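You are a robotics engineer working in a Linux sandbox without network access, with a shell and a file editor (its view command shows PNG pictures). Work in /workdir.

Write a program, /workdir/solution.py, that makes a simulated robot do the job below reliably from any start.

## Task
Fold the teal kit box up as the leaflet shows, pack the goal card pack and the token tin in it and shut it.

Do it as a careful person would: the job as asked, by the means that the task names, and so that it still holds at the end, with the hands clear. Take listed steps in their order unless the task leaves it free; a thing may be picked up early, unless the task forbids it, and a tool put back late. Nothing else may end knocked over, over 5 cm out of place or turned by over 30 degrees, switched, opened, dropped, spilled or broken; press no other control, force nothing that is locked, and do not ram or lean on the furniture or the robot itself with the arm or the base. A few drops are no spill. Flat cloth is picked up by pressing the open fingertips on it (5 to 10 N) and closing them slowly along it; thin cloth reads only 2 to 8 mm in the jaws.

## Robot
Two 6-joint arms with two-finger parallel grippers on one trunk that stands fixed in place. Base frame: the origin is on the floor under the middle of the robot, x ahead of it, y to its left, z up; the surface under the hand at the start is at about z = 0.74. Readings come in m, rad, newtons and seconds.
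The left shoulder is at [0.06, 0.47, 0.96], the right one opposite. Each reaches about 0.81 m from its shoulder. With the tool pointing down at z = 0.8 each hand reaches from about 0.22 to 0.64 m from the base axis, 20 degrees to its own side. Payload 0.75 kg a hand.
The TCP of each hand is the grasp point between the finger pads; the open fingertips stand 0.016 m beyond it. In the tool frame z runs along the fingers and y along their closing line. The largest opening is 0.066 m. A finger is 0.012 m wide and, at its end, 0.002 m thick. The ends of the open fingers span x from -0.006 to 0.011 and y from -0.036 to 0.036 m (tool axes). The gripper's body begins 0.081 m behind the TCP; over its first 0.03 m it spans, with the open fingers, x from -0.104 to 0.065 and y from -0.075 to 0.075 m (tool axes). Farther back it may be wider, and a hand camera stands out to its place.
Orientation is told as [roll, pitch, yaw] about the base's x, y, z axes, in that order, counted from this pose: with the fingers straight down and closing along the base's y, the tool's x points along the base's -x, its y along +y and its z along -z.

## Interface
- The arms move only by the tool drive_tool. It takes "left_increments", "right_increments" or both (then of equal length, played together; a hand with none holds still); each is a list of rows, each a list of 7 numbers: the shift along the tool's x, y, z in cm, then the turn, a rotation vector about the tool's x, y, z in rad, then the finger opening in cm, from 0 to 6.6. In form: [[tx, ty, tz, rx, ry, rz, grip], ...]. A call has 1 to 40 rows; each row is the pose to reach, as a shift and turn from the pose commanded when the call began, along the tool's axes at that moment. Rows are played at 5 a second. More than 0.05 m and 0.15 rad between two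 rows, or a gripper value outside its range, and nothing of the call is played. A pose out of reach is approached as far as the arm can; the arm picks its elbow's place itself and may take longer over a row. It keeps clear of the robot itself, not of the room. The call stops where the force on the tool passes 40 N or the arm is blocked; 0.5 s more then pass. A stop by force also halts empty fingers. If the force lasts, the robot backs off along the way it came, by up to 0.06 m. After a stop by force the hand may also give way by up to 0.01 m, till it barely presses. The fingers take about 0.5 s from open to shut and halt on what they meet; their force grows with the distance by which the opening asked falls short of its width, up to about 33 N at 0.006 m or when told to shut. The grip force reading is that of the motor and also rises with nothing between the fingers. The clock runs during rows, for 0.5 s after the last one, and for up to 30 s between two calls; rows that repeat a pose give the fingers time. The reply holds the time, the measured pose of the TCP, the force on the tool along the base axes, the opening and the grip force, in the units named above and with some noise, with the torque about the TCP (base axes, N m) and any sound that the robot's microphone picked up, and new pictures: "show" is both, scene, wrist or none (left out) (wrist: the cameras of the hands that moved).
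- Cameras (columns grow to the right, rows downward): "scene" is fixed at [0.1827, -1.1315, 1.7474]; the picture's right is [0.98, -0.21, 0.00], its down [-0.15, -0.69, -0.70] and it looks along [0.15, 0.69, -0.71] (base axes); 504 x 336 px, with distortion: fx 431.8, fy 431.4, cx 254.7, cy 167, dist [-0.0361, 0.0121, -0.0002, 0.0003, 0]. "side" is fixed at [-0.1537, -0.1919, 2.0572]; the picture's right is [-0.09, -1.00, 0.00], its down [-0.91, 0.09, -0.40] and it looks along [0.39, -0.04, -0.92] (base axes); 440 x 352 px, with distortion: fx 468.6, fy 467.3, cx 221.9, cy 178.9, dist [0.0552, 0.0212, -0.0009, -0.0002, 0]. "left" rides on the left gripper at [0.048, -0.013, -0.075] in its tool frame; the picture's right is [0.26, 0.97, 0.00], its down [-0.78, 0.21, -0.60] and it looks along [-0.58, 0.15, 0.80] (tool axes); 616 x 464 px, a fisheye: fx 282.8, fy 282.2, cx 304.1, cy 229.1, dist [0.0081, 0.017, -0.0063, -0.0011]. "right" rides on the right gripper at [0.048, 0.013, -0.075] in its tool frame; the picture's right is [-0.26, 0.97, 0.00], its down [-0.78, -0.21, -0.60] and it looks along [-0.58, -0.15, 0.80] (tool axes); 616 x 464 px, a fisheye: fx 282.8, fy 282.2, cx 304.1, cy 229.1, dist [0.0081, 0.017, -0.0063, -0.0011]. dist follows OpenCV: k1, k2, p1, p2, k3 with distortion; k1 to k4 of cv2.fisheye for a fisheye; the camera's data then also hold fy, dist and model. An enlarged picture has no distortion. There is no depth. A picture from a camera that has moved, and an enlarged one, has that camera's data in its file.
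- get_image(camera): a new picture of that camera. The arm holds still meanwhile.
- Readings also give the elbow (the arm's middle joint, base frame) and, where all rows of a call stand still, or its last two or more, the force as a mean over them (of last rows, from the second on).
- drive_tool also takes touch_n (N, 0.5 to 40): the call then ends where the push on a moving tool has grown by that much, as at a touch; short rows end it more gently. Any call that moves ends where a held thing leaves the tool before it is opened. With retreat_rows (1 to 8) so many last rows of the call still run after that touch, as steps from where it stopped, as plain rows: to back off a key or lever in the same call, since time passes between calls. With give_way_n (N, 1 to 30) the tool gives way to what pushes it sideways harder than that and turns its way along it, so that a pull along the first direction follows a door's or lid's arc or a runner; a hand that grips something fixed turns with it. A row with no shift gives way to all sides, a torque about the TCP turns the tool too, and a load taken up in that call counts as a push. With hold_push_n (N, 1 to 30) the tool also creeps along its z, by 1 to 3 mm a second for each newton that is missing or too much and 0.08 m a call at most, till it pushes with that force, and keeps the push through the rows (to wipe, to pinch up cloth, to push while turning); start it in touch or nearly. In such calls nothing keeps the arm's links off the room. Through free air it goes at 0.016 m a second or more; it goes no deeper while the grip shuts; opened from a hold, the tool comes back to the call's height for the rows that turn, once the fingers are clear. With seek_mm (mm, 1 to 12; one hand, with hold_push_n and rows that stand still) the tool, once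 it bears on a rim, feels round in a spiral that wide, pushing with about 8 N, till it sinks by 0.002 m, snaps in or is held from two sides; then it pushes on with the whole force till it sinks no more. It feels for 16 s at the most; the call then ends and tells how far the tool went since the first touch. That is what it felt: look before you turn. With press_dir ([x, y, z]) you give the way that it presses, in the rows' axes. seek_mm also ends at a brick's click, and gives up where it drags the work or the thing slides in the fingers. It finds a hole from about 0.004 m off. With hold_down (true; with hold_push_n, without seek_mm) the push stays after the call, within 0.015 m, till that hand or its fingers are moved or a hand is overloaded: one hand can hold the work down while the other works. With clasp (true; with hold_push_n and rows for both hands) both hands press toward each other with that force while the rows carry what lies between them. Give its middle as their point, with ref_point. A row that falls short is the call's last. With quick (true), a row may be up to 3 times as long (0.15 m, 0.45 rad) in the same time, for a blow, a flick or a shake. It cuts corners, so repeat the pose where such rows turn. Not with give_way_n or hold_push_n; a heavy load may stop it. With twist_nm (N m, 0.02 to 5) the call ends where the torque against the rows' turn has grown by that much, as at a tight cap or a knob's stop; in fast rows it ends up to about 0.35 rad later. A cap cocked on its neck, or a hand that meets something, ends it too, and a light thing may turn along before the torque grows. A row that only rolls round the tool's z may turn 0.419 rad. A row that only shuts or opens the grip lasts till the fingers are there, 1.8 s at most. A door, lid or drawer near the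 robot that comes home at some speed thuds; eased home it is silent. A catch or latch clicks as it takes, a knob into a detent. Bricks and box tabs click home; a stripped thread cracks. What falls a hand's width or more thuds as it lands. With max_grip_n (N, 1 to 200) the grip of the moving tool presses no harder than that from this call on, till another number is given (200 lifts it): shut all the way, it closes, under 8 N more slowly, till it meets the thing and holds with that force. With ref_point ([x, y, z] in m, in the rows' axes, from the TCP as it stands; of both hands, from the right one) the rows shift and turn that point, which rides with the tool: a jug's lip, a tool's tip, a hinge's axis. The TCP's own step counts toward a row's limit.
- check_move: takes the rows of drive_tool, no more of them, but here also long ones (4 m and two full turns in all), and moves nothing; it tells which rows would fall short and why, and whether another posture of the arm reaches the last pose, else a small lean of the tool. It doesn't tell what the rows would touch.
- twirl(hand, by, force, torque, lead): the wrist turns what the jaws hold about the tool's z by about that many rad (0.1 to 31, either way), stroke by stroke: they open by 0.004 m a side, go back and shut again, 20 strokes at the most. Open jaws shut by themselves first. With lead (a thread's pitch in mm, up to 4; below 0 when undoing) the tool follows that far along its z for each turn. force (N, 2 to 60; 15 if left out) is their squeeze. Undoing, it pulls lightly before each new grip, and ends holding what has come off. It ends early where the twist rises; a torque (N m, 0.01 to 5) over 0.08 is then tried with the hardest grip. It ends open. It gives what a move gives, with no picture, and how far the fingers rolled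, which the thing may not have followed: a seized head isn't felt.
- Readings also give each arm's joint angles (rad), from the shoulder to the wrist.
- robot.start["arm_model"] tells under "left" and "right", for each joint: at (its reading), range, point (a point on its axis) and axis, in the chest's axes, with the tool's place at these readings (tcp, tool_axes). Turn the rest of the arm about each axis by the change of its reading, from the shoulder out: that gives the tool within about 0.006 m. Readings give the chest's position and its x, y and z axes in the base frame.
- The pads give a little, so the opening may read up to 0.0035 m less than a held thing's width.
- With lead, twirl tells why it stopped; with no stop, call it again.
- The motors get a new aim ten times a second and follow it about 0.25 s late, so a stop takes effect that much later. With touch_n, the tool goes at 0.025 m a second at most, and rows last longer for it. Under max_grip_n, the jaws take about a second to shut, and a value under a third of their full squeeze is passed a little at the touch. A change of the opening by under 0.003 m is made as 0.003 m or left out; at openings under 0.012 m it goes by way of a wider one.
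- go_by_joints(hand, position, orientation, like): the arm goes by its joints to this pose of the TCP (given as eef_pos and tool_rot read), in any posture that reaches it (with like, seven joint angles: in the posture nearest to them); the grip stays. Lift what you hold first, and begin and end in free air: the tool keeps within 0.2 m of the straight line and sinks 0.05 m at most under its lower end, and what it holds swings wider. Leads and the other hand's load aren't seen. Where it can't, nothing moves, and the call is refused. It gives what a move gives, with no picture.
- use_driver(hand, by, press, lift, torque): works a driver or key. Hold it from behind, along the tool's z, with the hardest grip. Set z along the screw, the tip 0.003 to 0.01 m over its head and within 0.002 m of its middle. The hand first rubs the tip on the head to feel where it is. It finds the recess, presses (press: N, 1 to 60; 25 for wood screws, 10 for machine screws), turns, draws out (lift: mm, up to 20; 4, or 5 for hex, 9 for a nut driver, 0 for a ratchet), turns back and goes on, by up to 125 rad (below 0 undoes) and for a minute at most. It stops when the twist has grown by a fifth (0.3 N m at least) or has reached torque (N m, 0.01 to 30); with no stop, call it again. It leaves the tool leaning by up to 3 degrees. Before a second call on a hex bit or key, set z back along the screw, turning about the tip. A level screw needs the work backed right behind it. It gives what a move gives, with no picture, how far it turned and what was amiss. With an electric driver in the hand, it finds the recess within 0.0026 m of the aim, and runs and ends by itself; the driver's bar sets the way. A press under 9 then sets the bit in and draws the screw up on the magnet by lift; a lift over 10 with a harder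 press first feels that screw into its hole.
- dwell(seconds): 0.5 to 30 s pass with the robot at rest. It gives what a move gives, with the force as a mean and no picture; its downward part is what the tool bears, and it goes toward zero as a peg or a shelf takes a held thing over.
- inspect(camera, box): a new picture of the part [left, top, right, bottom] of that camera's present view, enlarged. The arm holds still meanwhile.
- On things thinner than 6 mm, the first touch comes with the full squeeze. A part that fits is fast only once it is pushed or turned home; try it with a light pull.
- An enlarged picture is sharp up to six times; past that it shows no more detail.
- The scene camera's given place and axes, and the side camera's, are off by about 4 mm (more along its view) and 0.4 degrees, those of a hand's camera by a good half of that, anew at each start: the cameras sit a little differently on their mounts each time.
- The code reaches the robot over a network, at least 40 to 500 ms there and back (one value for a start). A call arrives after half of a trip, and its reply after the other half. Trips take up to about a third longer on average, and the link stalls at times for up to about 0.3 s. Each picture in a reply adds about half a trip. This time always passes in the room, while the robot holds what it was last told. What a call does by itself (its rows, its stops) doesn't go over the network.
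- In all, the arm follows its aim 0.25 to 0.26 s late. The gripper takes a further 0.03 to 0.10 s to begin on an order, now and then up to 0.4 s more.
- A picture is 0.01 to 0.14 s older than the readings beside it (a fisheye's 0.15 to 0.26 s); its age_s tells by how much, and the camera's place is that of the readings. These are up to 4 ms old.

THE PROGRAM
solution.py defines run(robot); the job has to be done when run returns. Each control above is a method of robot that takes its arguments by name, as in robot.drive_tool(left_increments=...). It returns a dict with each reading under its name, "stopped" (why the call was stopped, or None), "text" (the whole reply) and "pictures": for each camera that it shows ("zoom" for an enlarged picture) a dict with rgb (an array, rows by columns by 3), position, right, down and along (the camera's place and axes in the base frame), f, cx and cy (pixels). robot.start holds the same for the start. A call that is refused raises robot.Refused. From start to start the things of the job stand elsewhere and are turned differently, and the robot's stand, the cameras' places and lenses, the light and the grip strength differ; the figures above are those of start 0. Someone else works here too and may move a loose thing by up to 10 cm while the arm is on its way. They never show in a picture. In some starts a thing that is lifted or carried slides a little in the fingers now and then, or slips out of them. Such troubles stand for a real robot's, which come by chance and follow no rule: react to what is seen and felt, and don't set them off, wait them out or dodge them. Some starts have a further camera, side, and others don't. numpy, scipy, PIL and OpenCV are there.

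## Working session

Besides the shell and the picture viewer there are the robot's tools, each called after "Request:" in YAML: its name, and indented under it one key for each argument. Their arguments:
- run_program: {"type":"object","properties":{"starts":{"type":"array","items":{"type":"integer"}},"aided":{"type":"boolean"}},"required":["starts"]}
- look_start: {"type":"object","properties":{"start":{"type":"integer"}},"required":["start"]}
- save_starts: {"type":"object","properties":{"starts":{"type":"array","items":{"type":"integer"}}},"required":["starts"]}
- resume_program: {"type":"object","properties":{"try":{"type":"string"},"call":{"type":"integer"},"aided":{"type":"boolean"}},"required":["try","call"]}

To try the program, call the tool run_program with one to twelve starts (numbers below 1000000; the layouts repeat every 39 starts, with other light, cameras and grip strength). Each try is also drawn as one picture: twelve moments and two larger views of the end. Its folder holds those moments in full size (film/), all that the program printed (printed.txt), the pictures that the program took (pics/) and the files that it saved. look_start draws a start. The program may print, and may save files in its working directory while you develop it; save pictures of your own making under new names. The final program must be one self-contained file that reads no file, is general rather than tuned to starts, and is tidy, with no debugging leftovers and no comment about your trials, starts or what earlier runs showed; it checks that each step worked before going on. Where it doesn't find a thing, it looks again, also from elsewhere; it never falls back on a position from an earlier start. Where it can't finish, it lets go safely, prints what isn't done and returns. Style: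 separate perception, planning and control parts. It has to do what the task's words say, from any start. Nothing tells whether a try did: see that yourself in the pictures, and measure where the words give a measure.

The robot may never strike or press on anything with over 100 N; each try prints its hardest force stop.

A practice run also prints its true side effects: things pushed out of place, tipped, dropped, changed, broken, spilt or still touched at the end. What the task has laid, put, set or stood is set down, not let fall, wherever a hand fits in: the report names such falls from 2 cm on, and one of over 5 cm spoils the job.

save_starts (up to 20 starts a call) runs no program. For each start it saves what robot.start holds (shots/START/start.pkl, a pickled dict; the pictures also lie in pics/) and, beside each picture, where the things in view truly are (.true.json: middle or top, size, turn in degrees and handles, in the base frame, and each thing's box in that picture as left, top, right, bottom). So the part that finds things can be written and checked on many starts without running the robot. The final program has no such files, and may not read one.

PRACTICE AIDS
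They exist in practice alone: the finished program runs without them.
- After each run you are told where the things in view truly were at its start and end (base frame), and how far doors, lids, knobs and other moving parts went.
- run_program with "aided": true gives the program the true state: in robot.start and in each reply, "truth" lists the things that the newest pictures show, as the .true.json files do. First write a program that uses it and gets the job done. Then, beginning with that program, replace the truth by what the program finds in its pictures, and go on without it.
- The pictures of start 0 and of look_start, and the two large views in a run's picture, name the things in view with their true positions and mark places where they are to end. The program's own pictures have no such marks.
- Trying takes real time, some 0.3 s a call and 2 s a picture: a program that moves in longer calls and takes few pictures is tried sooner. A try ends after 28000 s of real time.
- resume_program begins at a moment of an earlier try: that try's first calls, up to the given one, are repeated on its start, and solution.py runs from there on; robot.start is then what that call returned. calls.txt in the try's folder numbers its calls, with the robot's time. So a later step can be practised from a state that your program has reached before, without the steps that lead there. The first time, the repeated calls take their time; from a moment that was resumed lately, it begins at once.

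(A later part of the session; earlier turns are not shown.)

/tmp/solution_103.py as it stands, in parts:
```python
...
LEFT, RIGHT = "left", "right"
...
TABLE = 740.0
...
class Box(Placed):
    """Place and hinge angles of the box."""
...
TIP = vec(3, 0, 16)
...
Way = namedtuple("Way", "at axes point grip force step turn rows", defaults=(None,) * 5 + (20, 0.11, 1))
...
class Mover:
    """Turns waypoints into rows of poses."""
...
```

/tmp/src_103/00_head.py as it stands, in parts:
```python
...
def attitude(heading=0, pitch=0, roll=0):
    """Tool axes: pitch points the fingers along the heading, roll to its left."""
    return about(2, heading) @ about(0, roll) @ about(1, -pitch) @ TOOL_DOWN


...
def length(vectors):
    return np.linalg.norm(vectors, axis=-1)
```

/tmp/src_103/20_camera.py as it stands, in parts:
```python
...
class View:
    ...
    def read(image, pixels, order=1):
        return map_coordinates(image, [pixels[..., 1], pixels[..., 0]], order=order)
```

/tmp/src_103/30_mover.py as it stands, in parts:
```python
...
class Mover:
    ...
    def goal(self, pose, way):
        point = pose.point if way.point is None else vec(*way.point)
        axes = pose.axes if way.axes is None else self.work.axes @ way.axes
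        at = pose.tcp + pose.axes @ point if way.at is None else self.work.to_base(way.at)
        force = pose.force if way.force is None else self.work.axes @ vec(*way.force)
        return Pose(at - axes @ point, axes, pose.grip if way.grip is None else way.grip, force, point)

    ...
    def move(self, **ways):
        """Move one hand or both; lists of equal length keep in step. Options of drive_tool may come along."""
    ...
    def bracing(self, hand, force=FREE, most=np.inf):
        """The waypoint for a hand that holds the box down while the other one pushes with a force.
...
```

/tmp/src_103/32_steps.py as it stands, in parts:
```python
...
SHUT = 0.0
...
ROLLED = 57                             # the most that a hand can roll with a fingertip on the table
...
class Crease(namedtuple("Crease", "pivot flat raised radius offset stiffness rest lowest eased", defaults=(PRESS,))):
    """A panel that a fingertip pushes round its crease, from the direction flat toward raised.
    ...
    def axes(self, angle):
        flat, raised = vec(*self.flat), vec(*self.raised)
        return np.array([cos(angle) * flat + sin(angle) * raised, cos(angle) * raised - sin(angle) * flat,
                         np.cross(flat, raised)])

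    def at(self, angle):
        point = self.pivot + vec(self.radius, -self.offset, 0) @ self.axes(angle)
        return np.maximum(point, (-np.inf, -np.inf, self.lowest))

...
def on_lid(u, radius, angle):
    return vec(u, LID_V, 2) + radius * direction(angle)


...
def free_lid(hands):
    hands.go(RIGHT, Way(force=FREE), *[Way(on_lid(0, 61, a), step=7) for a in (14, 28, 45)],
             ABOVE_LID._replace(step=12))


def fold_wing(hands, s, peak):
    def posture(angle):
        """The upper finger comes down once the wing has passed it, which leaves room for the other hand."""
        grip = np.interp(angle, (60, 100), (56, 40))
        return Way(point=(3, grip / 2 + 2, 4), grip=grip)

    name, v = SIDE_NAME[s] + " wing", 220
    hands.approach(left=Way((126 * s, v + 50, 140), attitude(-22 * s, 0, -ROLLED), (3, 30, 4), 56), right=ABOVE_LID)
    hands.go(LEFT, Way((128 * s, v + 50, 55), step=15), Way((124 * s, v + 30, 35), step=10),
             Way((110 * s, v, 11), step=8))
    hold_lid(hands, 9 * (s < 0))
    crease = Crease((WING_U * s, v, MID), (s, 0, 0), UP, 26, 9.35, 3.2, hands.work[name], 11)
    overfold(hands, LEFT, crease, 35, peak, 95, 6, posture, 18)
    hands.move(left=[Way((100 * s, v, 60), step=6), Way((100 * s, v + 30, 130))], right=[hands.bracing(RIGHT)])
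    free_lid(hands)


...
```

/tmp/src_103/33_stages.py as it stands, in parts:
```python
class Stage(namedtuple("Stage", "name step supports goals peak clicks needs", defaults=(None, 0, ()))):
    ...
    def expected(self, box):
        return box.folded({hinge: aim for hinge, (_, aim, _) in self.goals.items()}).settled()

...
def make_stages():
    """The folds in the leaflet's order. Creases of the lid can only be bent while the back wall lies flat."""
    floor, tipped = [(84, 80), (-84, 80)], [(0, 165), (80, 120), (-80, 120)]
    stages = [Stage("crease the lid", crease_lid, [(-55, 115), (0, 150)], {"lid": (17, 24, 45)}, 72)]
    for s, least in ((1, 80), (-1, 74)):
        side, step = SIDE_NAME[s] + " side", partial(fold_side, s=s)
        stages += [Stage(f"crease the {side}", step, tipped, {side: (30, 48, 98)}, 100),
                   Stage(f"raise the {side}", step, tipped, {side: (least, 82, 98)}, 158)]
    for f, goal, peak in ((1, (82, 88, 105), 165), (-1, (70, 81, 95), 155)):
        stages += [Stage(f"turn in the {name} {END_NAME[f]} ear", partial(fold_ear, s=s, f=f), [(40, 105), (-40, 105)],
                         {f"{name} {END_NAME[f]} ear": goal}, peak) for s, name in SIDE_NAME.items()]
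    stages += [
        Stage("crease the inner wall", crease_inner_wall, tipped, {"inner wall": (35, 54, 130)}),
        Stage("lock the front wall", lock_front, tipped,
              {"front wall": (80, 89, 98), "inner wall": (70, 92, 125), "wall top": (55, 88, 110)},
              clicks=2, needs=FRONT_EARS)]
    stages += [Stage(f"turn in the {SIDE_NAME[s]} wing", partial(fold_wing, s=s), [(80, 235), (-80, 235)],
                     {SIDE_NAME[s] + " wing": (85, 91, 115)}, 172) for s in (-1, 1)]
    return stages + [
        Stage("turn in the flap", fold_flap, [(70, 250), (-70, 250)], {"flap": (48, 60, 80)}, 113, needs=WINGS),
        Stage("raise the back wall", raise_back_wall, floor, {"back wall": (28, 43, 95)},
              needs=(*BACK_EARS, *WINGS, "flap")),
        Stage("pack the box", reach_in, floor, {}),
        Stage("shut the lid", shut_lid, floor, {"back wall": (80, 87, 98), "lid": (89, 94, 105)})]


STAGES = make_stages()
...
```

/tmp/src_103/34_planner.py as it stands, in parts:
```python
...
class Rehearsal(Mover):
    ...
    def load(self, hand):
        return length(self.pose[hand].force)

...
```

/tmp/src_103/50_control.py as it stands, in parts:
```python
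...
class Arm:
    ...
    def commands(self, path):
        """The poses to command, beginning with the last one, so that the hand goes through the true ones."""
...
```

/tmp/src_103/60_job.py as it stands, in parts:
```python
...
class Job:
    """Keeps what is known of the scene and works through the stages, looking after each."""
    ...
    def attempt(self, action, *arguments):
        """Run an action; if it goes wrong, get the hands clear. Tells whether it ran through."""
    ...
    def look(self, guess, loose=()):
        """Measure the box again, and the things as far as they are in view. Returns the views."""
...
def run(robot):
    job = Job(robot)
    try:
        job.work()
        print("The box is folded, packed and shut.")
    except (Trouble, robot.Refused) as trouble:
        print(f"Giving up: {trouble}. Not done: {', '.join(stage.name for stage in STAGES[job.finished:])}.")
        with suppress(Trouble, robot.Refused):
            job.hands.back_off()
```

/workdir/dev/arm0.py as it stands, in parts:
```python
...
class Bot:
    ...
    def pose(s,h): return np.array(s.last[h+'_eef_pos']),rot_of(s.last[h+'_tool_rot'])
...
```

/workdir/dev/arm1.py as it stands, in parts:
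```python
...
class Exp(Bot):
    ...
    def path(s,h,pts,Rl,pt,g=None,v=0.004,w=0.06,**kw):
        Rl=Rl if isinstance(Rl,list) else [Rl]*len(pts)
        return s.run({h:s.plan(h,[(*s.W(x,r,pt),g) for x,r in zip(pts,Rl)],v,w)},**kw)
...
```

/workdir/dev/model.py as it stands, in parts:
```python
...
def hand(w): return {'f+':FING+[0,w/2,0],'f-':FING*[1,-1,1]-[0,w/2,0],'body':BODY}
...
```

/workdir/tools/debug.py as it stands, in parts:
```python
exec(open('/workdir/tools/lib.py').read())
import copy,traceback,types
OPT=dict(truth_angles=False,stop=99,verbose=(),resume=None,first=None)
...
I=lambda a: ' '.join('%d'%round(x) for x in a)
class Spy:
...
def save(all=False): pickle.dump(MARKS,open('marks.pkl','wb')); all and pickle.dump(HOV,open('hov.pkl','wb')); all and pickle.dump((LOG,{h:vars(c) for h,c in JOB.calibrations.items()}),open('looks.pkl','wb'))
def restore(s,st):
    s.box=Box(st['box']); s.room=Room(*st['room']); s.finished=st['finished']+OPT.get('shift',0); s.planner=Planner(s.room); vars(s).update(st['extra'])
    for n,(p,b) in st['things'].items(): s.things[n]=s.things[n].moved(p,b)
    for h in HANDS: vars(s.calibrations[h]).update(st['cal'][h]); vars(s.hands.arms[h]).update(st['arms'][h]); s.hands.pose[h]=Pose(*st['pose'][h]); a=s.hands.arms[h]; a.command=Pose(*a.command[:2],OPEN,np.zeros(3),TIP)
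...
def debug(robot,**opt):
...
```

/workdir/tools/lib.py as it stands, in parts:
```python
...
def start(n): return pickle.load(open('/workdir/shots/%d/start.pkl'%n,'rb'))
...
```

```bash
cd /workdir && python3 - <<'E'
import sys; sys.path.insert(0,'/workdir/tools'); from sub import sub
sub('src/32_steps.py','''def fold_wing(hands, s, peak):
''','''SLIDE_OFF = (72, 39, 1, 0), (53, 31, 3, 2), (37, 15, 2, 5), (34, 9, 1, 5), (15, 9, 3, 3), (20, 30, 0, 0), (45, 62, 0, 0)


def leave_wing(hands, s, v):
    """Lift the finger away. If it has caught on the wing's edge, lay the wing flat again and slide off it."""
    clear = Way((100 * s, v, 60), step=6)
    hands.move(left=[clear], right=[hands.bracing(RIGHT)])
    for _ in range(ATTEMPTS):
        if length(hands.tip(LEFT) - hands.aim(LEFT)) < 14:
            break
        hands.go(LEFT, *[Way((u * s, v, z), force=(-push * s, 0, -weight), step=4) for u, z, push, weight in SLIDE_OFF],
                 clear)
    hands.go(LEFT, Way((100 * s, v + 30, 130)))


def fold_wing(hands, s, peak):
''')
sub('src/32_steps.py','''    hands.move(left=[Way((100 * s, v, 60), step=6), Way((100 * s, v + 30, 130))], right=[hands.bracing(RIGHT)])
    free_lid(hands)
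''','''    leave_wing(hands, s, v)
    free_lid(hands)
''')
sub('src/33_stages.py','''    """The folds in the leaflet's order. Creases of the lid can only be bent while the back wall lies flat."""
''','''    """The leaflet's folds: sides, ears, front wall, inner wall, back wall and lid.

    The lid and the inner wall are creased beforehand. The wings and the flap are bent ahead of their turn in the
    leaflet, while the lid can still be held flat on the table.
    """
''')
sub('src/60_job.py','''    except (Trouble, robot.Refused) as trouble:
        print(f"Giving up''','''    except (Trouble, robot.Refused, ArithmeticError, ValueError) as trouble:
        print(f"Giving up''')
E
cat > tools/snag.py <<'E'
exec(open('/workdir/tools/debug.py').read())
def snag(robot,run):
    global JOB,MARKS,TR
    TR=open('trace.txt','w',buffering=1); MARKS={}; R=Spy(robot)
    M=pickle.load(open('/workdir/runs/%s/marks.pkl'%run,'rb')); k=max(t for t in M if t<R.t)
    R.start=dict(R.start,pictures=start(0)['pictures']); JOB=Job(R); restore(JOB,M[k][1]); H=JOB.hands; H.work=JOB.box
    c=Crease((WING_U,220,MID),(1,0,0),UP,26,9.35,3.2,0,11)
    ways={LEFT:[Way(c.at(a)+18*UP,attitude(-22,0,-ROLLED),(3,23,4),42,FREE) for a in(120,105,95)],
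          RIGHT:[Way(on_lid(0,61,a),attitude(0,0,32),TIP,SHUT,(0,0,f)) for a,f in((14,0),(0,0),(0,-20.5))]}
    for h in HANDS:
        P=[H.goal(H.pose[h],w) for w in ways[h]]; H.arms[h].commands(P); H.pose[h]=P[-1]
    print('lag',I(H.tip(LEFT)-H.aim(LEFT)),I(H.tip(RIGHT)-H.aim(RIGHT)))
    H.verbose=['far wing']; OPT.update(camera=LEFT,forces=1)
    leave_wing(H,1,220); H.verbose=None; free_lid(H)
    st=next(s for s in STAGES if s.name=='turn in the far wing'); JOB.look(st.expected(JOB.box),st.goals)
E
python3 tools/build.py; cp solution.py /tmp/solution_111.py; cat > solution.py <<'E'
exec(open('/workdir/tools/snag.py').read())
def run(robot): snag(robot,'096_start44' if robot.start['t']>1000 else '091_start18')
E
```

```text
lines 2462 unused []
long []
twice []
```

Request:
resume_program:
  try: "096_start44"
  call: 334
  aided: true

```text
start 44: the program crashed; ended at 1043 s after 5 calls; force stops 1, the hardest at 40 N; side effects: wheel leaflet was pushed out of place; kit box lid is still touched; picture: runs/111_start44/film.png
truly, at the start (base frame, m): teal kit box middle [0.251, 0.018, 0.741], turned -11.0 degrees; goal card pack middle [0.485, -0.062, 0.749], turned -56.0 degrees; teal kit box inside top [0.251, 0.02, 0.743], turned -11.0 degrees; token tin middle [0.443, 0.092, 0.749], turned -137.0 degrees; teal kit box right front ear middle [0.336, -0.096, 0.741], turned to -0.0 degrees (shut 90.0, open 0.0); teal kit box right side middle [0.354, -0.002, 0.741], turned to 0.0 degrees (shut 90.0, open 0.0); teal kit box wall top middle [0.228, -0.098, 0.741], turned to -0.0 degrees (shut 90.0, open 0.0); teal kit box inner wall middle [0.223, -0.122, 0.741], turned to 0.0 degrees (shut 90.0, open 0.0); teal kit box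 front wall middle [0.233, -0.074, 0.741], turned to -0.0 degrees (shut 90.0, open 0.0); teal kit box lid middle [0.285, 0.196, 0.741], turned to -0.0 degrees (shut 90.0, open 0.0); teal kit box right lid wing middle [0.38, 0.18, 0.741], turned to 0.0 degrees (shut 90.0, open 0.0); teal kit box back wall middle [0.268, 0.109, 0.741], turned to -0.0 degrees (shut 90.0, open 0.0); teal kit box right back ear middle [0.372, 0.089, 0.741], turned to 0.0 degrees (shut 90.0, open 0.0); box leaflet middle [0.469, -0.407, 0.873], turned -89.0 degrees; teal kit box lid flap middle [0.301, 0.278, 0.741], turned to 0.0 degrees (shut 90.0, open 0.0); teal kit box left lid wing middle [0.192, 0.217, 0.741], turned to 0.0 degrees (shut 90.0, open 0.0)
truly, at the end (base frame, m): teal kit box middle [0.371, -0.085, 0.762], turned 17.0 degrees; goal card pack middle [0.3, -0.346, 0.749], turned -121.0 degrees; teal kit box inside top [0.371, -0.083, 0.763], turned 17.0 degrees; token tin middle [0.46, -0.284, 0.749], turned -166.0 degrees; teal kit box lid middle [0.318, 0.086, 0.749], turned to 17.7 degrees (shut 90.0, open 0.0); teal kit box lid flap middle [0.294, 0.165, 0.76], turned to 1.3 degrees (shut 90.0, open 0.0); teal kit box right lid wing middle [0.393, 0.11, 0.766], turned to 91.9 degrees (shut 90.0, open 0.0); teal kit box back wall middle [0.344, 0.003, 0.745], turned to -1.2 degrees (shut 90.0, open 0.0); teal kit box left lid wing middle [0.242, 0.064, 0.766], turned to 91.0 degrees (shut 90.0, open 0.0); teal kit box right back ear middle [0.407, 0.002, 0.771], turned to 86.9 degrees (shut 90.0, open 0.0); teal kit box left back ear middle [0.293, -0.034, 0.771], turned to 86.9 degrees (shut 90.0, open 0.0); teal kit box right side middle [0.451, -0.056, 0.783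], turned to 88.9 degrees (shut 90.0, open 0.0); teal kit box left side middle [0.29, -0.106, 0.783], turned to 89.1 degrees (shut 90.0, open 0.0); teal kit box inner wall middle [0.389, -0.142, 0.795], turned to 98.4 degrees (shut 90.0, open 0.0); teal kit box wall top middle [0.389, -0.142, 0.816], turned to 80.5 degrees (shut 90.0, open 0.0); teal kit box left front ear middle [0.335, -0.163, 0.795], turned to 89.5 degrees (shut 90.0, open 0.0)
truly, parts that move: teal kit box right front ear turns from 90 (shut) to 0 (open) degrees: -0 at the start, -0 to 89.5 on the way, 89.5 at the end; teal kit box right side turns from 90 (shut) to 0 (open) degrees: 0 at the start, 0 to 88.9 on the way, 88.9 at the end; teal kit box wall top turns from 90 (shut) to 0 (open) degrees: -0 at the start, -0 to 80.5 on the way, 80.5 at the end; teal kit box inner wall turns from 90 (shut) to 0 (open) degrees: 0 at the start, 0 to 98.4 on the way, 98.4 at the end; teal kit box front wall turns from 90 (shut) to 0 (open) degrees: -0 at the start, -0 to -0 on the way, -0 at the end; teal kit box lid turns from 90 (shut) to 0 (open) degrees: -0 at the start, -0 to 18 on the way, 17.7 at the end; teal kit box right lid wing turns from 90 (shut) to 0 (open) degrees: 0 at the start, 0 to 91.9 on the way, 91.9 at the end; teal kit box back wall turns from 90 (shut) to 0 (open) degrees: -0 at the start, -1.2 to -0 on the way, -1.2 at the end
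lag -7 2 -6 2 -1 0
    1031.9 l(100 220 60)e(-18 2 -17)f(0 0 0)w41 F(-2 -4 -21)g4 r(0 176 2)e(3 -1 1)f(0 0 -20)w0 F(-3 -1 25)g25 Fw=84 (369 -88 17 z35 t17)
   keys 1042.7 [('stopped in row 4 (left hand)', 'the force on the tool passed its limit at 40 N (the readings')]
    1042.7 l(100 220 60)e(-72 10 -41)f(0 0 0)w41 F(2 -1 -1)g1 Fw=92 (371 -85 17 z21 t10)
Traceback (most recent call last):
  File "solution.py", line 2, in run
    def run(robot): snag(robot,'096_start44' if robot.start['t']>1000 else '091_start18')
                    ~~~~^^^^^^^^^^^^^^^^^^^^^^^^^^^^^^^^^^^^^^^^^^^^^^^^^^^^^^^^^^^^^^^^^
  File "<string>", line 14, in snag
  File "/workdir/src/32_steps.py", line 320, in leave_wing
    hands.go(LEFT, *[Way((u * s, v, z), force=(-push * s, 0, -weight), step=4) for u, z, push, weight in SLIDE_OFF],
    ~~~~~~~~^^^^^^^^^^^^^^^^^^^^^^^^^^^^^^^^^^^^^^^^^^^^^^^^^^^^^^^^^^^^^^^^^^^^^^^^^^^^^^^^^^^^^^^^^^^^^^^^^^^^^^^^
  File "/workdir/src/30_mover.py", line 61, in go
    self.move(**{hand: ways}, **options)
    ~~~~~~~~~^^^^^^^^^^^^^^^^^^^^^^^^^^^
  File "/workdir/src/30_mover.py", line 56, in move
    self.play({hand: [self.between(start, goal, (i + 1) / count)
    ~~~~~~~~~^^^^^^^^^^^^^^^^^^^^^^^^^^^^^^^^^^^^^^^^^^^^^^^^^^^
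  File "<string>", line 67, in play
  File "/workdir/src/50_control.py", line 150, in play
    self.send_all(commands, **options)
    ~~~~~~~~~~~~~^^^^^^^^^^^^^^^^^^^^^
  File "/workdir/src/50_control.py", line 154, in send_all
    commands = self.send(commands, options)
  File "/workdir/src/50_control.py", line 179, in send
    raise Stopped(stop or "the robot could not follow a move")
<run_path>.Stopped: stopped in row 4 (left hand): the force on the tool passed its limit at 40 N (the readings are from after the stop); the commanded pose is now the measured one
```

Request:
resume_program:
  try: "091_start18"
  call: 315
  aided: true

```text
start 18: the program crashed; ended at 892 s after 16 calls; force stops 1, the hardest at 40 N; side effects: kit box lid is still touched; picture: runs/112_start18/film.png
truly, at the start (base frame, m): teal kit box middle [0.33, -0.159, 0.741], turned 16.0 degrees; goal card pack middle [0.601, -0.222, 0.749], turned -164.0 degrees; teal kit box inside top [0.329, -0.157, 0.743], turned 16.0 degrees; token tin middle [0.567, -0.105, 0.749], turned 20.0 degrees; teal kit box right lid wing middle [0.371, 0.044, 0.741], turned to 0.0 degrees (shut 90.0, open 0.0); teal kit box right back ear middle [0.405, -0.041, 0.741], turned to 0.0 degrees (shut 90.0, open 0.0); teal kit box lid middle [0.28, 0.015, 0.741], turned to -0.0 degrees (shut 90.0, open 0.0); teal kit box back wall middle [0.304, -0.069, 0.741], turned to -0.0 degrees (shut 90.0, open 0.0); teal kit box lid flap middle [0.256, 0.095, 0.741], turned to 0.0 degrees (shut 90.0, open 0.0); teal kit box right side middle [0.431, -0.13, 0.741], turned to 0.0 degrees (shut 90.0, open 0.0); teal kit box left lid wing middle [0.187, -0.009, 0.741], turned to 0.0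 degrees (shut 90.0, open 0.0); teal kit box left back ear middle [0.203, -0.099, 0.741], turned to 0.0 degrees (shut 90.0, open 0.0); teal kit box inner wall middle [0.369, -0.296, 0.741], turned to 0.0 degrees (shut 90.0, open 0.0); teal kit box left side middle [0.228, -0.188, 0.741], turned to 0.0 degrees (shut 90.0, open 0.0); teal kit box wall top middle [0.363, -0.273, 0.741], turned to -0.0 degrees (shut 90.0, open 0.0); teal kit box front wall middle [0.356, -0.249, 0.741], turned to -0.0 degrees (shut 90.0, open 0.0)
truly, at the end (base frame, m): teal kit box middle [0.404, -0.157, 0.753], turned 4.0 degrees; goal card pack middle [0.601, -0.222, 0.749], turned -164.0 degrees; teal kit box inside top [0.404, -0.155, 0.754], turned 4.0 degrees; token tin middle [0.568, -0.102, 0.749], turned 18.0 degrees; teal kit box lid middle [0.393, 0.023, 0.754], turned to 17.4 degrees (shut 90.0, open 0.0); teal kit box right lid wing middle [0.47, 0.027, 0.77], turned to 97.8 degrees (shut 90.0, open 0.0); teal kit box lid flap middle [0.387, 0.104, 0.77], turned to -0.5 degrees (shut 90.0, open 0.0); teal kit box back wall middle [0.398, -0.064, 0.744], turned to -1.5 degrees (shut 90.0, open 0.0); teal kit box left lid wing middle [0.312, 0.017, 0.77], turned to 86.1 degrees (shut 90.0, open 0.0); teal kit box right back ear middle [0.46, -0.081, 0.768], turned to 85.9 degrees (shut 90.0, open 0.0); teal kit box left back ear middle [0.34, -0.089, 0.768], turned to 84.6 degrees (shut 90.0, open 0.0); teal kit box right side middle [0.489, -0.149, 0.774], turned to 88.7 degrees (shut 90.0, open 0.0); teal kit box left side middle [0.32, -0.16, 0.774], turned to 89.6 degrees (shut 90.0, open 0.0); teal kit box inner wall middle [0.409, -0.219, 0.781], turned to 99.1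 degrees (shut 90.0, open 0.0); teal kit box wall top middle [0.409, -0.221, 0.802], turned to 79.8 degrees (shut 90.0, open 0.0); teal kit box front wall middle [0.409, -0.226, 0.781], turned to 89.4 degrees (shut 90.0, open 0.0)
truly, parts that move: teal kit box right lid wing turns from 90 (shut) to 0 (open) degrees: 0 at the start, 0 to 172 on the way, 97.8 at the end; teal kit box right back ear turns from 90 (shut) to 0 (open) degrees: 0 at the start, -21.5 to 161.4 on the way, 85.9 at the end; teal kit box lid turns from 90 (shut) to 0 (open) degrees: -0 at the start, -0 to 29.2 on the way, 17.4 at the end; teal kit box back wall turns from 90 (shut) to 0 (open) degrees: -0 at the start, -4.3 to 3.2 on the way, -1.5 at the end; teal kit box lid flap turns from 90 (shut) to 0 (open) degrees: 0 at the start, -0.5 to 1.5 on the way, -0.5 at the end; teal kit box right side turns from 90 (shut) to 0 (open) degrees: 0 at the start, 0 to 144.3 on the way, 88.7 at the end; teal kit box left lid wing turns from 90 (shut) to 0 (open) degrees: 0 at the start, 0 to 167.8 on the way, 86.1 at the end; teal kit box left back ear turns from 90 (shut) to 0 (open) degrees: 0 at the start, -23.1 to 157.4 on the way, 84.6 at the end
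)w42 F(-14 7 -8)g4 r(0 176 2)e(2 -1 1)f(0 0 -20)w0 F(-4 -2 24)g23 Fw=83 (380 -151 4 z35 t17)
    852.4 l(100 220 60)e(-45 -10 -30)f(0 0 0)w44 F(-22 8 -14)g7 Fw=98 (395 -161 1 z13 t5)
    864.9 l(100 220 60)e(-46 -9 -30)f(0 0 0)w44 F(-22 10 -12)g7 Fw=98 (410 -162 5 z10 t4)
    877.4 l(100 220 60)e(-41 -11 -29)f(0 0 0)w44 F(-23 9 -13)g6 Fw=98 (417 -164 6 z9 t4)
    889.9 l(100 220 60)e(-41 -10 -29)f(0 0 0)w44 F(-22 10 -13)g6 Fw=98 (412 -164 4 z9 t4)
   keys 891.3 [('stopped in row 3 (left hand)', 'the force on the tool passed its limit at 40 N (the readings')]
    891.3 l(100 250 130)e(-46 -31 -102)f(0 0 0)w42 F(-5 6 1)g0 Fw=98 (404 -156 4 z12 t5)
Traceback (most recent call last):
  File "solution.py", line 2, in run
    def run(robot): snag(robot,'096_start44' if robot.start['t']>1000 else '091_start18')
                    ~~~~^^^^^^^^^^^^^^^^^^^^^^^^^^^^^^^^^^^^^^^^^^^^^^^^^^^^^^^^^^^^^^^^^
  File "<string>", line 14, in snag
  File "/workdir/src/32_steps.py", line 322, in leave_wing
    hands.go(LEFT, Way((100 * s, v + 30, 130)))
    ~~~~~~~~^^^^^^^^^^^^^^^^^^^^^^^^^^^^^^^^^^^
  File "/workdir/src/30_mover.py", line 61, in go
    self.move(**{hand: ways}, **options)
    ~~~~~~~~~^^^^^^^^^^^^^^^^^^^^^^^^^^^
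  File "/workdir/src/30_mover.py", line 56, in move
    self.play({hand: [self.between(start, goal, (i + 1) / count)
    ~~~~~~~~~^^^^^^^^^^^^^^^^^^^^^^^^^^^^^^^^^^^^^^^^^^^^^^^^^^^
  File "<string>", line 67, in play
  File "/workdir/src/50_control.py", line 150, in play
    self.send_all(commands, **options)
    ~~~~~~~~~~~~~^^^^^^^^^^^^^^^^^^^^^
  File "/workdir/src/50_control.py", line 154, in send_all
    commands = self.send(commands, options)
  File "/workdir/src/50_control.py", line 179, in send
    raise Stopped(stop or "the robot could not follow a move")
<run_path>.Stopped: stopped in row 3 (left hand): the force on the tool passed its limit at 40 N (the readings are from after the stop); the commanded pose is now the measured one
```

```bash
cd /workdir && cp /tmp/solution_103.py solution.py; cat runs/111_start44/trace.txt runs/112_start18/trace.txt | cut -c1-200; tail -n 18 runs/112_start18/calls.txt; python3 - <<'E'
from PIL import Image
import glob
a=sorted(glob.glob('runs/111_start44/pics/*_left.png'))[-2:]+sorted(glob.glob('runs/112_start18/pics/*_left.png'))[-6:-4]
b=[sorted(glob.glob('runs/%s/film/*.png'%r))[-1] for r in('111_start44','112_start18')]
print(a,b,sorted(glob.glob('runs/112_start18/film/*')))
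s=Image.new('RGB',(1232,1392))
for k,f in enumerate(a+b): s.paste(Image.open(f).convert('RGB').resize((616,464)),((k%2)*616,(k//2)*464))
s.save('view/a.png')
E
```

```text
1 1031.9 leave_wing l(100 220 60)e(-18 2 -17)f(0 0 0)w41 F(-2 -4 -21)g4 r(0 176 2)e(3 -1 1)f(0 0 -20)w0 F(-3 -1 25)g25
4 1042.7 leave_wing l(100 220 60)e(-72 10 -41)f(0 0 0)w41 F(2 -1 -1)g1 STOP stopped in row 4 (left hand): th
1 839.9 leave_wing l(100 220 60)e(-16 0 -18)f(0 0 0)w42 F(-14 7 -8)g4 r(0 176 2)e(2 -1 1)f(0 0 -20)w0 F(-4 -2 24)g23
4 852.4 leave_wing l(100 220 60)e(-45 -10 -30)f(0 0 0)w44 F(-22 8 -14)g7
7 864.9 leave_wing l(100 220 60)e(-46 -9 -30)f(0 0 0)w44 F(-22 10 -12)g7
10 877.4 leave_wing l(100 220 60)e(-41 -11 -29)f(0 0 0)w44 F(-23 9 -13)g6
13 889.9 leave_wing l(100 220 60)e(-41 -10 -29)f(0 0 0)w44 F(-22 10 -13)g6
15 891.3 leave_wing l(100 250 130)e(-46 -31 -102)f(0 0 0)w42 F(-5 6 1)g0 STOP stopped in row 3 (left hand): th
314 832.9 s drive_tool
315 836.2 s drive_tool
316 839.9 s drive_tool
317 840.1 s get_image
318 848.8 s drive_tool
319 852.4 s drive_tool
320 852.6 s get_image
321 861.3 s drive_tool
322 864.9 s drive_tool
323 865.0 s get_image
324 873.8 s drive_tool
325 877.4 s drive_tool
326 877.5 s get_image
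327 886.2 s drive_tool
328 889.9 s drive_tool
329 890.0 s get_image
330 891.3 s drive_tool
331 891.5 s get_image
['runs/111_start44/pics/391_left.png', 'runs/111_start44/pics/394_left.png', 'runs/112_start18/pics/367_left.png', 'runs/112_start18/pics/370_left.png'] ['runs/111_start44/film/11_1043s.png', 'runs/112_start18/film/11_892s.png'] ['runs/112_start18/film/00_0s.png', 'runs/112_start18/film/01_31s.png', 'runs/112_start18/film/02_85s.png', 'runs/112_start18/film/03_115s.png', 'runs/112_start18/film/04_166s.png', 'runs/112_start18/film/05_212s.png', 'runs/112_start18/film/06_300s.png', 'runs/112_start18/film/07_374s.png', 'runs/112_start18/film/08_520s.png', 'runs/112_start18/film/09_642s.png', 'runs/112_start18/film/10_836s.png', 'runs/112_start18/film/11_892s.png']
```

View /workdir/view/a.png

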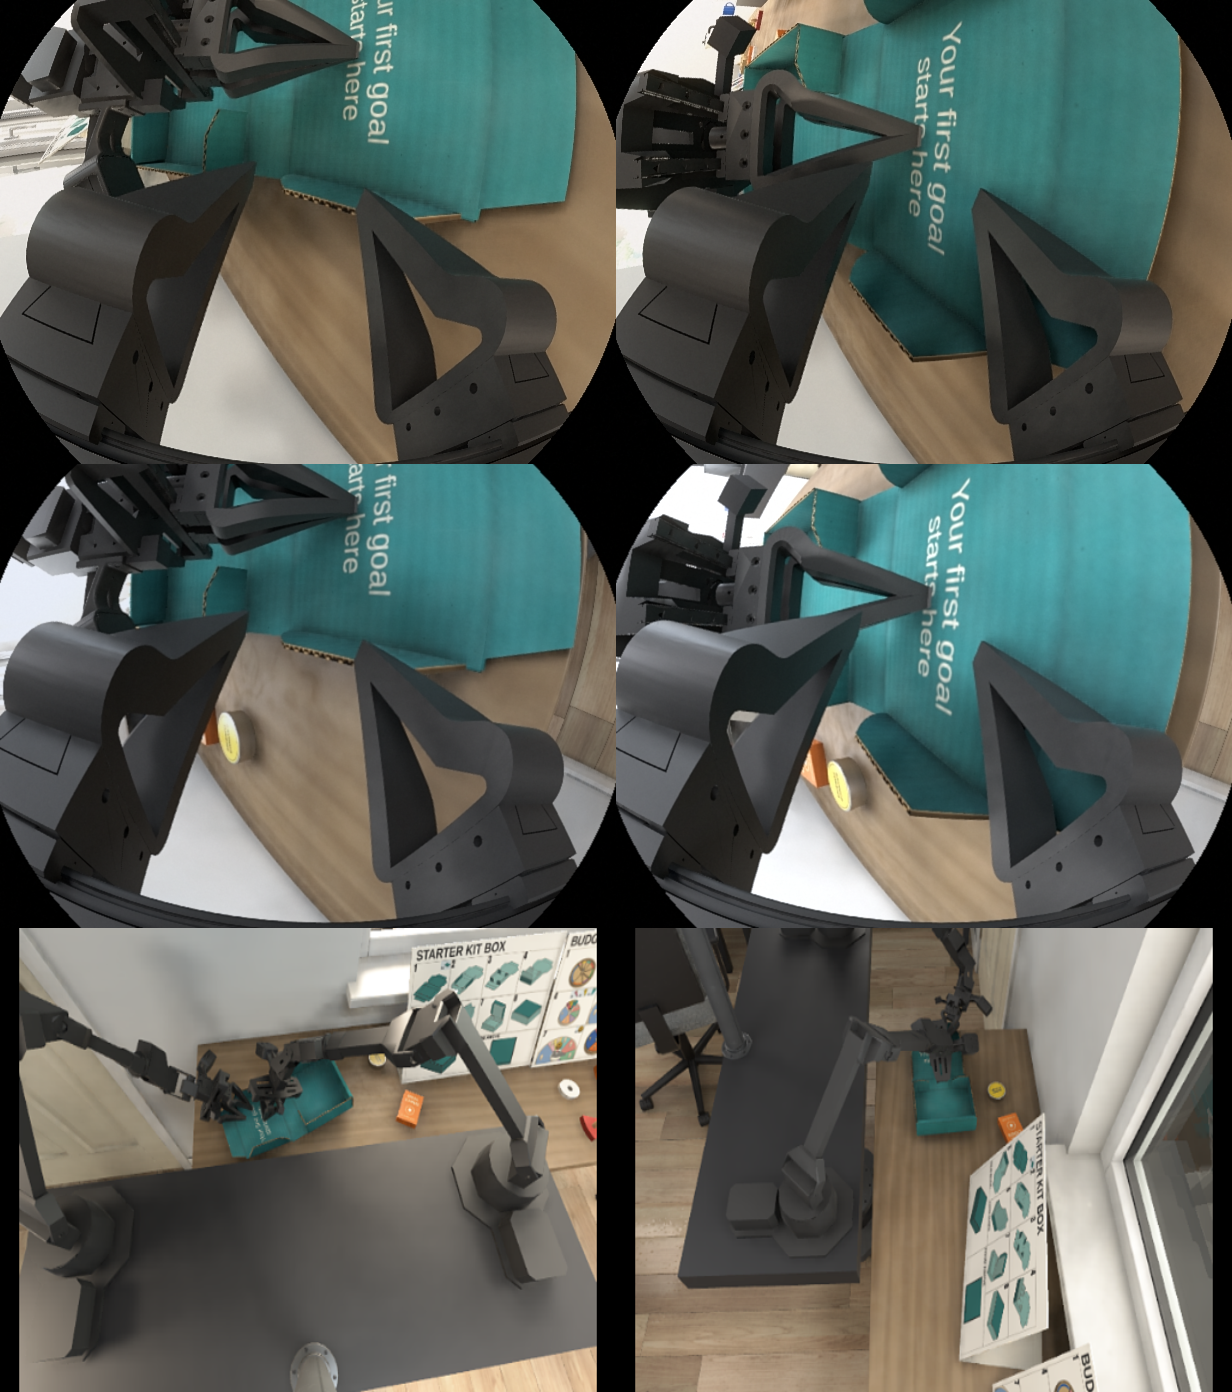

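```bash
cd /workdir && python3 - <<'E'
import sys; sys.path.insert(0,'/workdir/tools'); from sub import sub
sub('src/32_steps.py','''SLIDE_OFF = (72, 39, 1, 0), (53, 31, 3, 2), (37, 15, 2, 5), (34, 9, 1, 5), (15, 9, 3, 3), (20, 30, 0, 0), (45, 62, 0, 0)
''','''SLIDE_OFF = (53, 4, 31, 3, 2), (37, 8, 15, 2, 5), (34, 10, 9, 1, 5), (17, 14, 9, 3, 3), (22, 18, 30, 0, 0), (45, 18, 62, 0, 0)
''')
sub('src/32_steps.py','''        hands.go(LEFT, *[Way((u * s, v, z), force=(-push * s, 0, -weight), step=4) for u, z, push, weight in SLIDE_OFF],
                 clear)
''','''        hands.go(LEFT, Way((72 * s, v, 39), attitude(-22 * s, 0, -52), (3, 12, 4), 20, step=4),
                 *[Way((u * s, v + back, z), force=(-push * s, 0, -weight), step=4)
                   for u, back, z, push, weight in SLIDE_OFF], clear)
''')
sub('tools/snag.py',"leave_wing(H,1,220); H.verbose=None; free_lid(H)","JOB.attempt(lambda:(leave_wing(H,1,220),setattr(H,'verbose',None),free_lid(H))); H.verbose=None")
E
cat > solution.py <<'E'
exec(open('/workdir/tools/snag.py').read())
def run(robot): snag(robot,'096_start44' if robot.start['t']>1000 else '091_start18')
E
```

```text
(no output)
```

Request:
resume_program:
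  try: "096_start44"
  call: 334
  aided: true

```text
start 44: the program ran to its end; ended at 1059 s after 10 calls; force stops 0; side effects: wheel leaflet was pushed out of place; picture: runs/113_start44/film.png
truly, at the start (base frame, m): teal kit box middle [0.251, 0.018, 0.741], turned -11.0 degrees; goal card pack middle [0.485, -0.062, 0.749], turned -56.0 degrees; teal kit box inside top [0.251, 0.02, 0.743], turned -11.0 degrees; token tin middle [0.443, 0.092, 0.749], turned -137.0 degrees; teal kit box right front ear middle [0.336, -0.096, 0.741], turned to -0.0 degrees (shut 90.0, open 0.0); teal kit box right side middle [0.354, -0.002, 0.741], turned to 0.0 degrees (shut 90.0, open 0.0); teal kit box wall top middle [0.228, -0.098, 0.741], turned to -0.0 degrees (shut 90.0, open 0.0); teal kit box inner wall middle [0.223, -0.122, 0.741], turned to 0.0 degrees (shut 90.0, open 0.0); teal kit box front wall middle [0.233, -0.074, 0.741], turned to -0.0 degrees (shut 90.0, open 0.0); teal kit box lid middle [0.285, 0.196, 0.741], turned to -0.0 degrees (shut 90.0, open 0.0); teal kit box right lid wing middle [0.38, 0.18, 0.741], turned to 0.0 degrees (shut 90.0, open 0.0); teal kit box back wall middle [0.268, 0.109, 0.741], turned to -0.0 degrees (shut 90.0, open 0.0); teal kit box right back ear middle [0.372, 0.089, 0.741], turned to 0.0 degrees (shut 90.0, open 0.0); box leaflet middle [0.469, -0.407, 0.873], turned -89.0 degrees; teal kit box lid flap middle [0.301, 0.278, 0.741], turned to 0.0 degrees (shut 90.0, open 0.0); teal kit box left lid wing middle [0.192, 0.217, 0.741], turned to 0.0 degrees (shut 90.0, open 0.0)
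truly, at the end (base frame, m): teal kit box middle [0.374, -0.089, 0.742], turned 18.0 degrees; goal card pack middle [0.3, -0.346, 0.749], turned -121.0 degrees; teal kit box inside top [0.374, -0.088, 0.743], turned 18.0 degrees; token tin middle [0.46, -0.284, 0.749], turned -166.0 degrees; teal kit box wall top middle [0.395, -0.155, 0.785], turned to 80.5 degrees (shut 90.0, open 0.0); teal kit box right lid wing middle [0.396, 0.102, 0.779], turned to 91.9 degrees (shut 90.0, open 0.0); teal kit box front wall middle [0.396, -0.158, 0.763], turned to 89.4 degrees (shut 90.0, open 0.0); teal kit box inner wall middle [0.394, -0.151, 0.764], turned to 98.4 degrees (shut 90.0, open 0.0); teal kit box right back ear middle [0.41, -0.005, 0.764], turned to 86.9 degrees (shut 90.0, open 0.0); teal kit box left front ear middle [0.34, -0.172, 0.763], turned to 89.5 degrees (shut 90.0, open 0.0); teal kit box right front ear middle [0.45, -0.137, 0.764], turned to 89.5 degrees (shut 90.0, open 0.0); teal kit box lid middle [0.32, 0.08, 0.763], turned to 19.9 degrees (shut 90.0, open 0.0); teal kit box lid flap middle [0.296, 0.155, 0.79], turned to 1.3 degrees (shut 90.0, open 0.0); teal kit box right side middle [0.455, -0.064, 0.764], turned to 88.9 degrees (shut 90.0, open 0.0); teal kit box back wall middle [0.346, 0.0, 0.742], turned to -1.4 degrees (shut 90.0, open 0.0); teal kit box left lid wing middle [0.246, 0.054, 0.779], turned to 91.0 degrees (shut 90.0, open 0.0)
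truly, parts that move: teal kit box right front ear turns from 90 (shut) to 0 (open) degrees: -0 at the start, -0 to 89.5 on the way, 89.5 at the end; teal kit box right side turns from 90 (shut) to 0 (open) degrees: 0 at the start, 0 to 88.9 on the way, 88.9 at the end; teal kit box wall top turns from 90 (shut) to 0 (open) degrees: -0 at the start, -0 to 80.5 on the way, 80.5 at the end; teal kit box inner wall turns from 90 (shut) to 0 (open) degrees: 0 at the start, 0 to 98.4 on the way, 98.4 at the end; teal kit box front wall turns from 90 (shut) to 0 (open) degrees: -0 at the start, -0 to 89.4 on the way, 89.4 at the end; teal kit box lid turns from 90 (shut) to 0 (open) degrees: -0 at the start, -0 to 19.9 on the way, 19.9 at the end; teal kit box right lid wing turns from 90 (shut) to 0 (open) degrees: 0 at the start, 0 to 91.9 on the way, 91.9 at the end; teal kit box back wall turns from 90 (shut) to 0 (open) degrees: -0 at the start, -1.4 to -0 on the way, -1.4 at the end
lag -7 2 -6 2 -1 0
    1032.0 l(100 220 60)e(-18 2 -17)f(0 0 0)w41 F(-2 -4 -21)g4 r(0 176 2)e(3 -1 1)f(0 0 -20)w0 F(-3 -1 25)g25 Fw=84 (369 -88 17 z35 t17)
    1045.4 l(100 220 60)e(-1 -1 0)f(0 0 0)w20 F(-5 3 2)g0 Fw=92 (373 -86 18 z33 t16)
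    1047.6 l(100 250 130)e(0 -1 0)f(0 0 0)w20 F(5 -4 -5)g0 Fw=92 (373 -86 18 z33 t16)
  1058 see (377 -85 18) moved (1 3 0) true(374 -89 18 z1 t0) Fw=93/91 s86
```

Request:
resume_program:
  try: "091_start18"
  call: 315
  aided: true

```text
start 18: the program ran to its end; ended at 865 s after 10 calls; force stops 0; side effects: none; picture: runs/114_start18/film.png
truly, at the start (base frame, m): teal kit box middle [0.33, -0.159, 0.741], turned 16.0 degrees; goal card pack middle [0.601, -0.222, 0.749], turned -164.0 degrees; teal kit box inside top [0.329, -0.157, 0.743], turned 16.0 degrees; token tin middle [0.567, -0.105, 0.749], turned 20.0 degrees; teal kit box right lid wing middle [0.371, 0.044, 0.741], turned to 0.0 degrees (shut 90.0, open 0.0); teal kit box right back ear middle [0.405, -0.041, 0.741], turned to 0.0 degrees (shut 90.0, open 0.0); teal kit box lid middle [0.28, 0.015, 0.741], turned to -0.0 degrees (shut 90.0, open 0.0); teal kit box back wall middle [0.304, -0.069, 0.741], turned to -0.0 degrees (shut 90.0, open 0.0); teal kit box lid flap middle [0.256, 0.095, 0.741], turned to 0.0 degrees (shut 90.0, open 0.0); teal kit box right side middle [0.431, -0.13, 0.741], turned to 0.0 degrees (shut 90.0, open 0.0); teal kit box left lid wing middle [0.187, -0.009, 0.741], turned to 0.0 degrees (shut 90.0, open 0.0); teal kit box left back ear middle [0.203, -0.099, 0.741], turned to 0.0 degrees (shut 90.0, open 0.0); teal kit box inner wall middle [0.369, -0.296, 0.741], turned to 0.0 degrees (shut 90.0, open 0.0); teal kit box left side middle [0.228, -0.188, 0.741], turned to 0.0 degrees (shut 90.0, open 0.0); teal kit box wall top middle [0.363, -0.273, 0.741], turned to -0.0 degrees (shut 90.0, open 0.0); teal kit box front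 wall middle [0.356, -0.249, 0.741], turned to -0.0 degrees (shut 90.0, open 0.0)
truly, at the end (base frame, m): teal kit box middle [0.382, -0.155, 0.742], turned 5.0 degrees; goal card pack middle [0.601, -0.222, 0.749], turned -164.0 degrees; teal kit box inside top [0.382, -0.154, 0.743], turned 5.0 degrees; token tin middle [0.568, -0.102, 0.749], turned 18.0 degrees; teal kit box right lid wing middle [0.444, 0.025, 0.78], turned to 97.8 degrees (shut 90.0, open 0.0); teal kit box wall top middle [0.388, -0.224, 0.785], turned to 79.8 degrees (shut 90.0, open 0.0); teal kit box lid flap middle [0.36, 0.1, 0.792], turned to 1.3 degrees (shut 90.0, open 0.0); teal kit box lid middle [0.367, 0.022, 0.764], turned to 20.5 degrees (shut 90.0, open 0.0); teal kit box front wall middle [0.388, -0.227, 0.763], turned to 89.4 degrees (shut 90.0, open 0.0); teal kit box inner wall middle [0.387, -0.22, 0.765], turned to 99.1 degrees (shut 90.0, open 0.0); teal kit box right front ear middle [0.445, -0.219, 0.764], turned to 89.5 degrees (shut 90.0, open 0.0); teal kit box left lid wing middle [0.287, 0.012, 0.78], turned to 86.1 degrees (shut 90.0, open 0.0); teal kit box right back ear middle [0.436, -0.08, 0.764], turned to 85.9 degrees (shut 90.0, open 0.0); teal kit box right side middle [0.466, -0.148, 0.764], turned to 88.7 degrees (shut 90.0, open 0.0); teal kit box back wall middle [0.374, -0.062, 0.742], turned to -1.3 degrees (shut 90.0, open 0.0); teal kit box left side middle [0.298, -0.162, 0.764], turned to 89.6 degrees (shut 90.0, open 0.0)
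truly, parts that move: teal kit box right lid wing turns from 90 (shut) to 0 (open) degrees: 0 at the start, 0 to 97.8 on the way, 97.8 at the end; teal kit box right back ear turns from 90 (shut) to 0 (open) degrees: 0 at the start, 0 to 85.9 on the way, 85.9 at the end; teal kit box lid turns from 90 (shut) to 0 (open) degrees: -0 at the start, -0 to 20.5 on the way, 20.5 at the end; teal kit box back wall turns from 90 (shut) to 0 (open) degrees: -0 at the start, -1.3 to -0 on the way, -1.3 at the end; teal kit box lid flap turns from 90 (shut) to 0 (open) degrees: 0 at the start, 0 to 1.3 on the way, 1.3 at the end; teal kit box right side turns from 90 (shut) to 0 (open) degrees: 0 at the start, 0 to 88.7 on the way, 88.7 at the end; teal kit box left lid wing turns from 90 (shut) to 0 (open) degrees: 0 at the start, 0 to 86.1 on the way, 86.1 at the end; teal kit box left back ear turns from 90 (shut) to 0 (open) degrees: 0 at the start, 0 to 84.6 on the way, 84.6 at the end
lag -7 3 -4 1 0 1
    840.3 l(100 220 60)e(-16 0 -18)f(0 0 0)w42 F(-14 7 -8)g4 r(0 176 2)e(2 -1 1)f(0 0 -20)w0 F(-4 -2 24)g23 Fw=83 (380 -151 4 z36 t17)
    853.0 l(100 220 60)e(-1 -2 0)f(0 0 0)w20 F(-8 4 2)g0 Fw=98 (381 -150 4 z35 t17)
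    854.7 l(100 250 130)e(0 -2 1)f(0 0 0)w20 F(9 -5 -4)g0 Fw=98 (381 -150 4 z35 t17)
  865 see (387 -158 5) moved (0 0 0) true(382 -155 5 z1 t0) Fw=99/97 s90
```

```bash
cd /workdir && python3 - <<'E'
import sys; sys.path.insert(0,'/workdir/tools'); from sub import sub
sub('src/32_steps.py','''SLIDE_OFF = (53, 4, 31, 3, 2), (37, 8, 15, 2, 5), (34, 10, 9, 1, 5), (17, 14, 9, 3, 3), (22, 18, 30, 0, 0), (45, 18, 62, 0, 0)
''','''SLIDE_OFF = ((53, 4, 31, 3, 2), (37, 8, 15, 2, 5), (34, 10, 9, 1, 5), (17, 14, 9, 3, 3), (22, 18, 30, 0, 0),
             (45, 18, 62, 0, 0))
''')
E
python3 tools/build.py; cp solution.py /tmp/solution_115.py; diff /tmp/solution_103.py solution.py; python3 - <<'E'
exec(open('/workdir/tools/lib.py').read())
sys.path.insert(0,'/workdir/dev'); import model
def cloud(p): return np.vstack(list(model.hand(p.grip).values()))@p.axes.T+p.tcp
box=Box()
for s in(-1,1):
    m=Mover(); m.work=box; v=220
    R=m.goal(m.pose[RIGHT],Way(on_lid(9*(s<0),61,0),attitude(0,0,32),TIP,SHUT)); T=cKDTree(cloud(R))
    out=[]
    for u,back,z,*_ in((72,0,39),*SLIDE_OFF):
        X=cloud(m.goal(m.pose[LEFT],Way((u*s,v+back,z),attitude(-22*s,0,-52),(3,12,4),20))); out.append((round(T.query(X)[0].min()),round(X[:,2].min()-TABLE)))
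    X=cloud(m.goal(m.pose[LEFT],Way((54*s,v,12),attitude(-22*s,0,-57),(3,22,4),40)))
    print(s,'(hand gap, table gap)',out,'usual peak',round(T.query(X)[0].min()))
E
for n in 3 18; do timeout 250 python3 tools/flow.py $n | tail -n 3; done
```

```text
lines 2464 unused []
long []
twice []
1238a1239,1255
> SLIDE_OFF = ((53, 4, 31, 3, 2), (37, 8, 15, 2, 5), (34, 10, 9, 1, 5), (17, 14, 9, 3, 3), (22, 18, 30, 0, 0),
>              (45, 18, 62, 0, 0))
> 
> 
> def leave_wing(hands, s, v):
>     """Lift the finger away. If it has caught on the wing's edge, lay the wing flat again and slide off it."""
>     clear = Way((100 * s, v, 60), step=6)
>     hands.move(left=[clear], right=[hands.bracing(RIGHT)])
>     for _ in range(ATTEMPTS):
>         if length(hands.tip(LEFT) - hands.aim(LEFT)) < 14:
>             break
>         hands.go(LEFT, Way((72 * s, v, 39), attitude(-22 * s, 0, -52), (3, 12, 4), 20, step=4),
>                  *[Way((u * s, v + back, z), force=(-push * s, 0, -weight), step=4)
>                    for u, back, z, push, weight in SLIDE_OFF], clear)
>     hands.go(LEFT, Way((100 * s, v + 30, 130)))
> 
> 
1252c1269
<     hands.move(left=[Way((100 * s, v, 60), step=6), Way((100 * s, v + 30, 130))], right=[hands.bracing(RIGHT)])
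---
>     leave_wing(hands, s, v)
1370c1387,1391
<     """The folds in the leaflet's order. Creases of the lid can only be bent while the back wall lies flat."""
---
>     """The leaflet's folds: sides, ears, front wall, inner wall, back wall and lid.
> 
>     The lid and the inner wall are creased beforehand. The wings and the flap are bent ahead of their turn in the
>     leaflet, while the lid can still be held flat on the table.
>     """
2440c2461
<     except (Trouble, robot.Refused) as trouble:
---
>     except (Trouble, robot.Refused, ArithmeticError, ValueError) as trouble:
-1 (hand gap, table gap) [(55, 32), (45, 24), (40, 8), (40, 2), (37, 2), (45, 23), (51, 55)] usual peak 34
1 (hand gap, table gap) [(48, 32), (40, 24), (36, 8), (36, 2), (35, 2), (43, 23), (48, 55)] usual peak 27
3 670 280 [gl40 60 6]> 0> 1 2> 3 4 5> 6 7> 8> 9>>> 10:m6>(h-6) 11> 12 13 14 pack>[gl40 46 -6][gr0][tl14] 16 12s
18 700 140 > 0 1 2> 3 4 5> 6 7> 8> 9>> 10> 11> 12 13 14 pack>[grP35 56 -22][gr0][tr14]> 16 14s
```

```bash
cd /workdir && cmp solution.py /tmp/solution_115.py && ! grep -nE "open\(|pickle|truth|/workdir" solution.py && echo "self-contained"; ls runs | sed 's/.*start//' | sort -n | uniq | tr '\n' ' '; echo; ls shots | sort -n | tr '\n' ' '
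```

```text
self-contained
0 1 2 3 4 5 6 7 8 9 10 11 12 13 14 15 16 17 18 19 20 21 22 23 24 25 26 27 28 29 41 42 43 44 47 48 49 51 52 53 54 55 81 84 85 87 
0 1 2 3 4 5 6 7 8 9 10 11 12 13 14 15 16 17 18 19 39 40 43 45 46 47 48 50 53 55 56 57 58 78 79 80 81 82 83 84 85 86 87 88 89 90 91 92 93 94 95 96 97 117 118 119 120 121 122 123 
```

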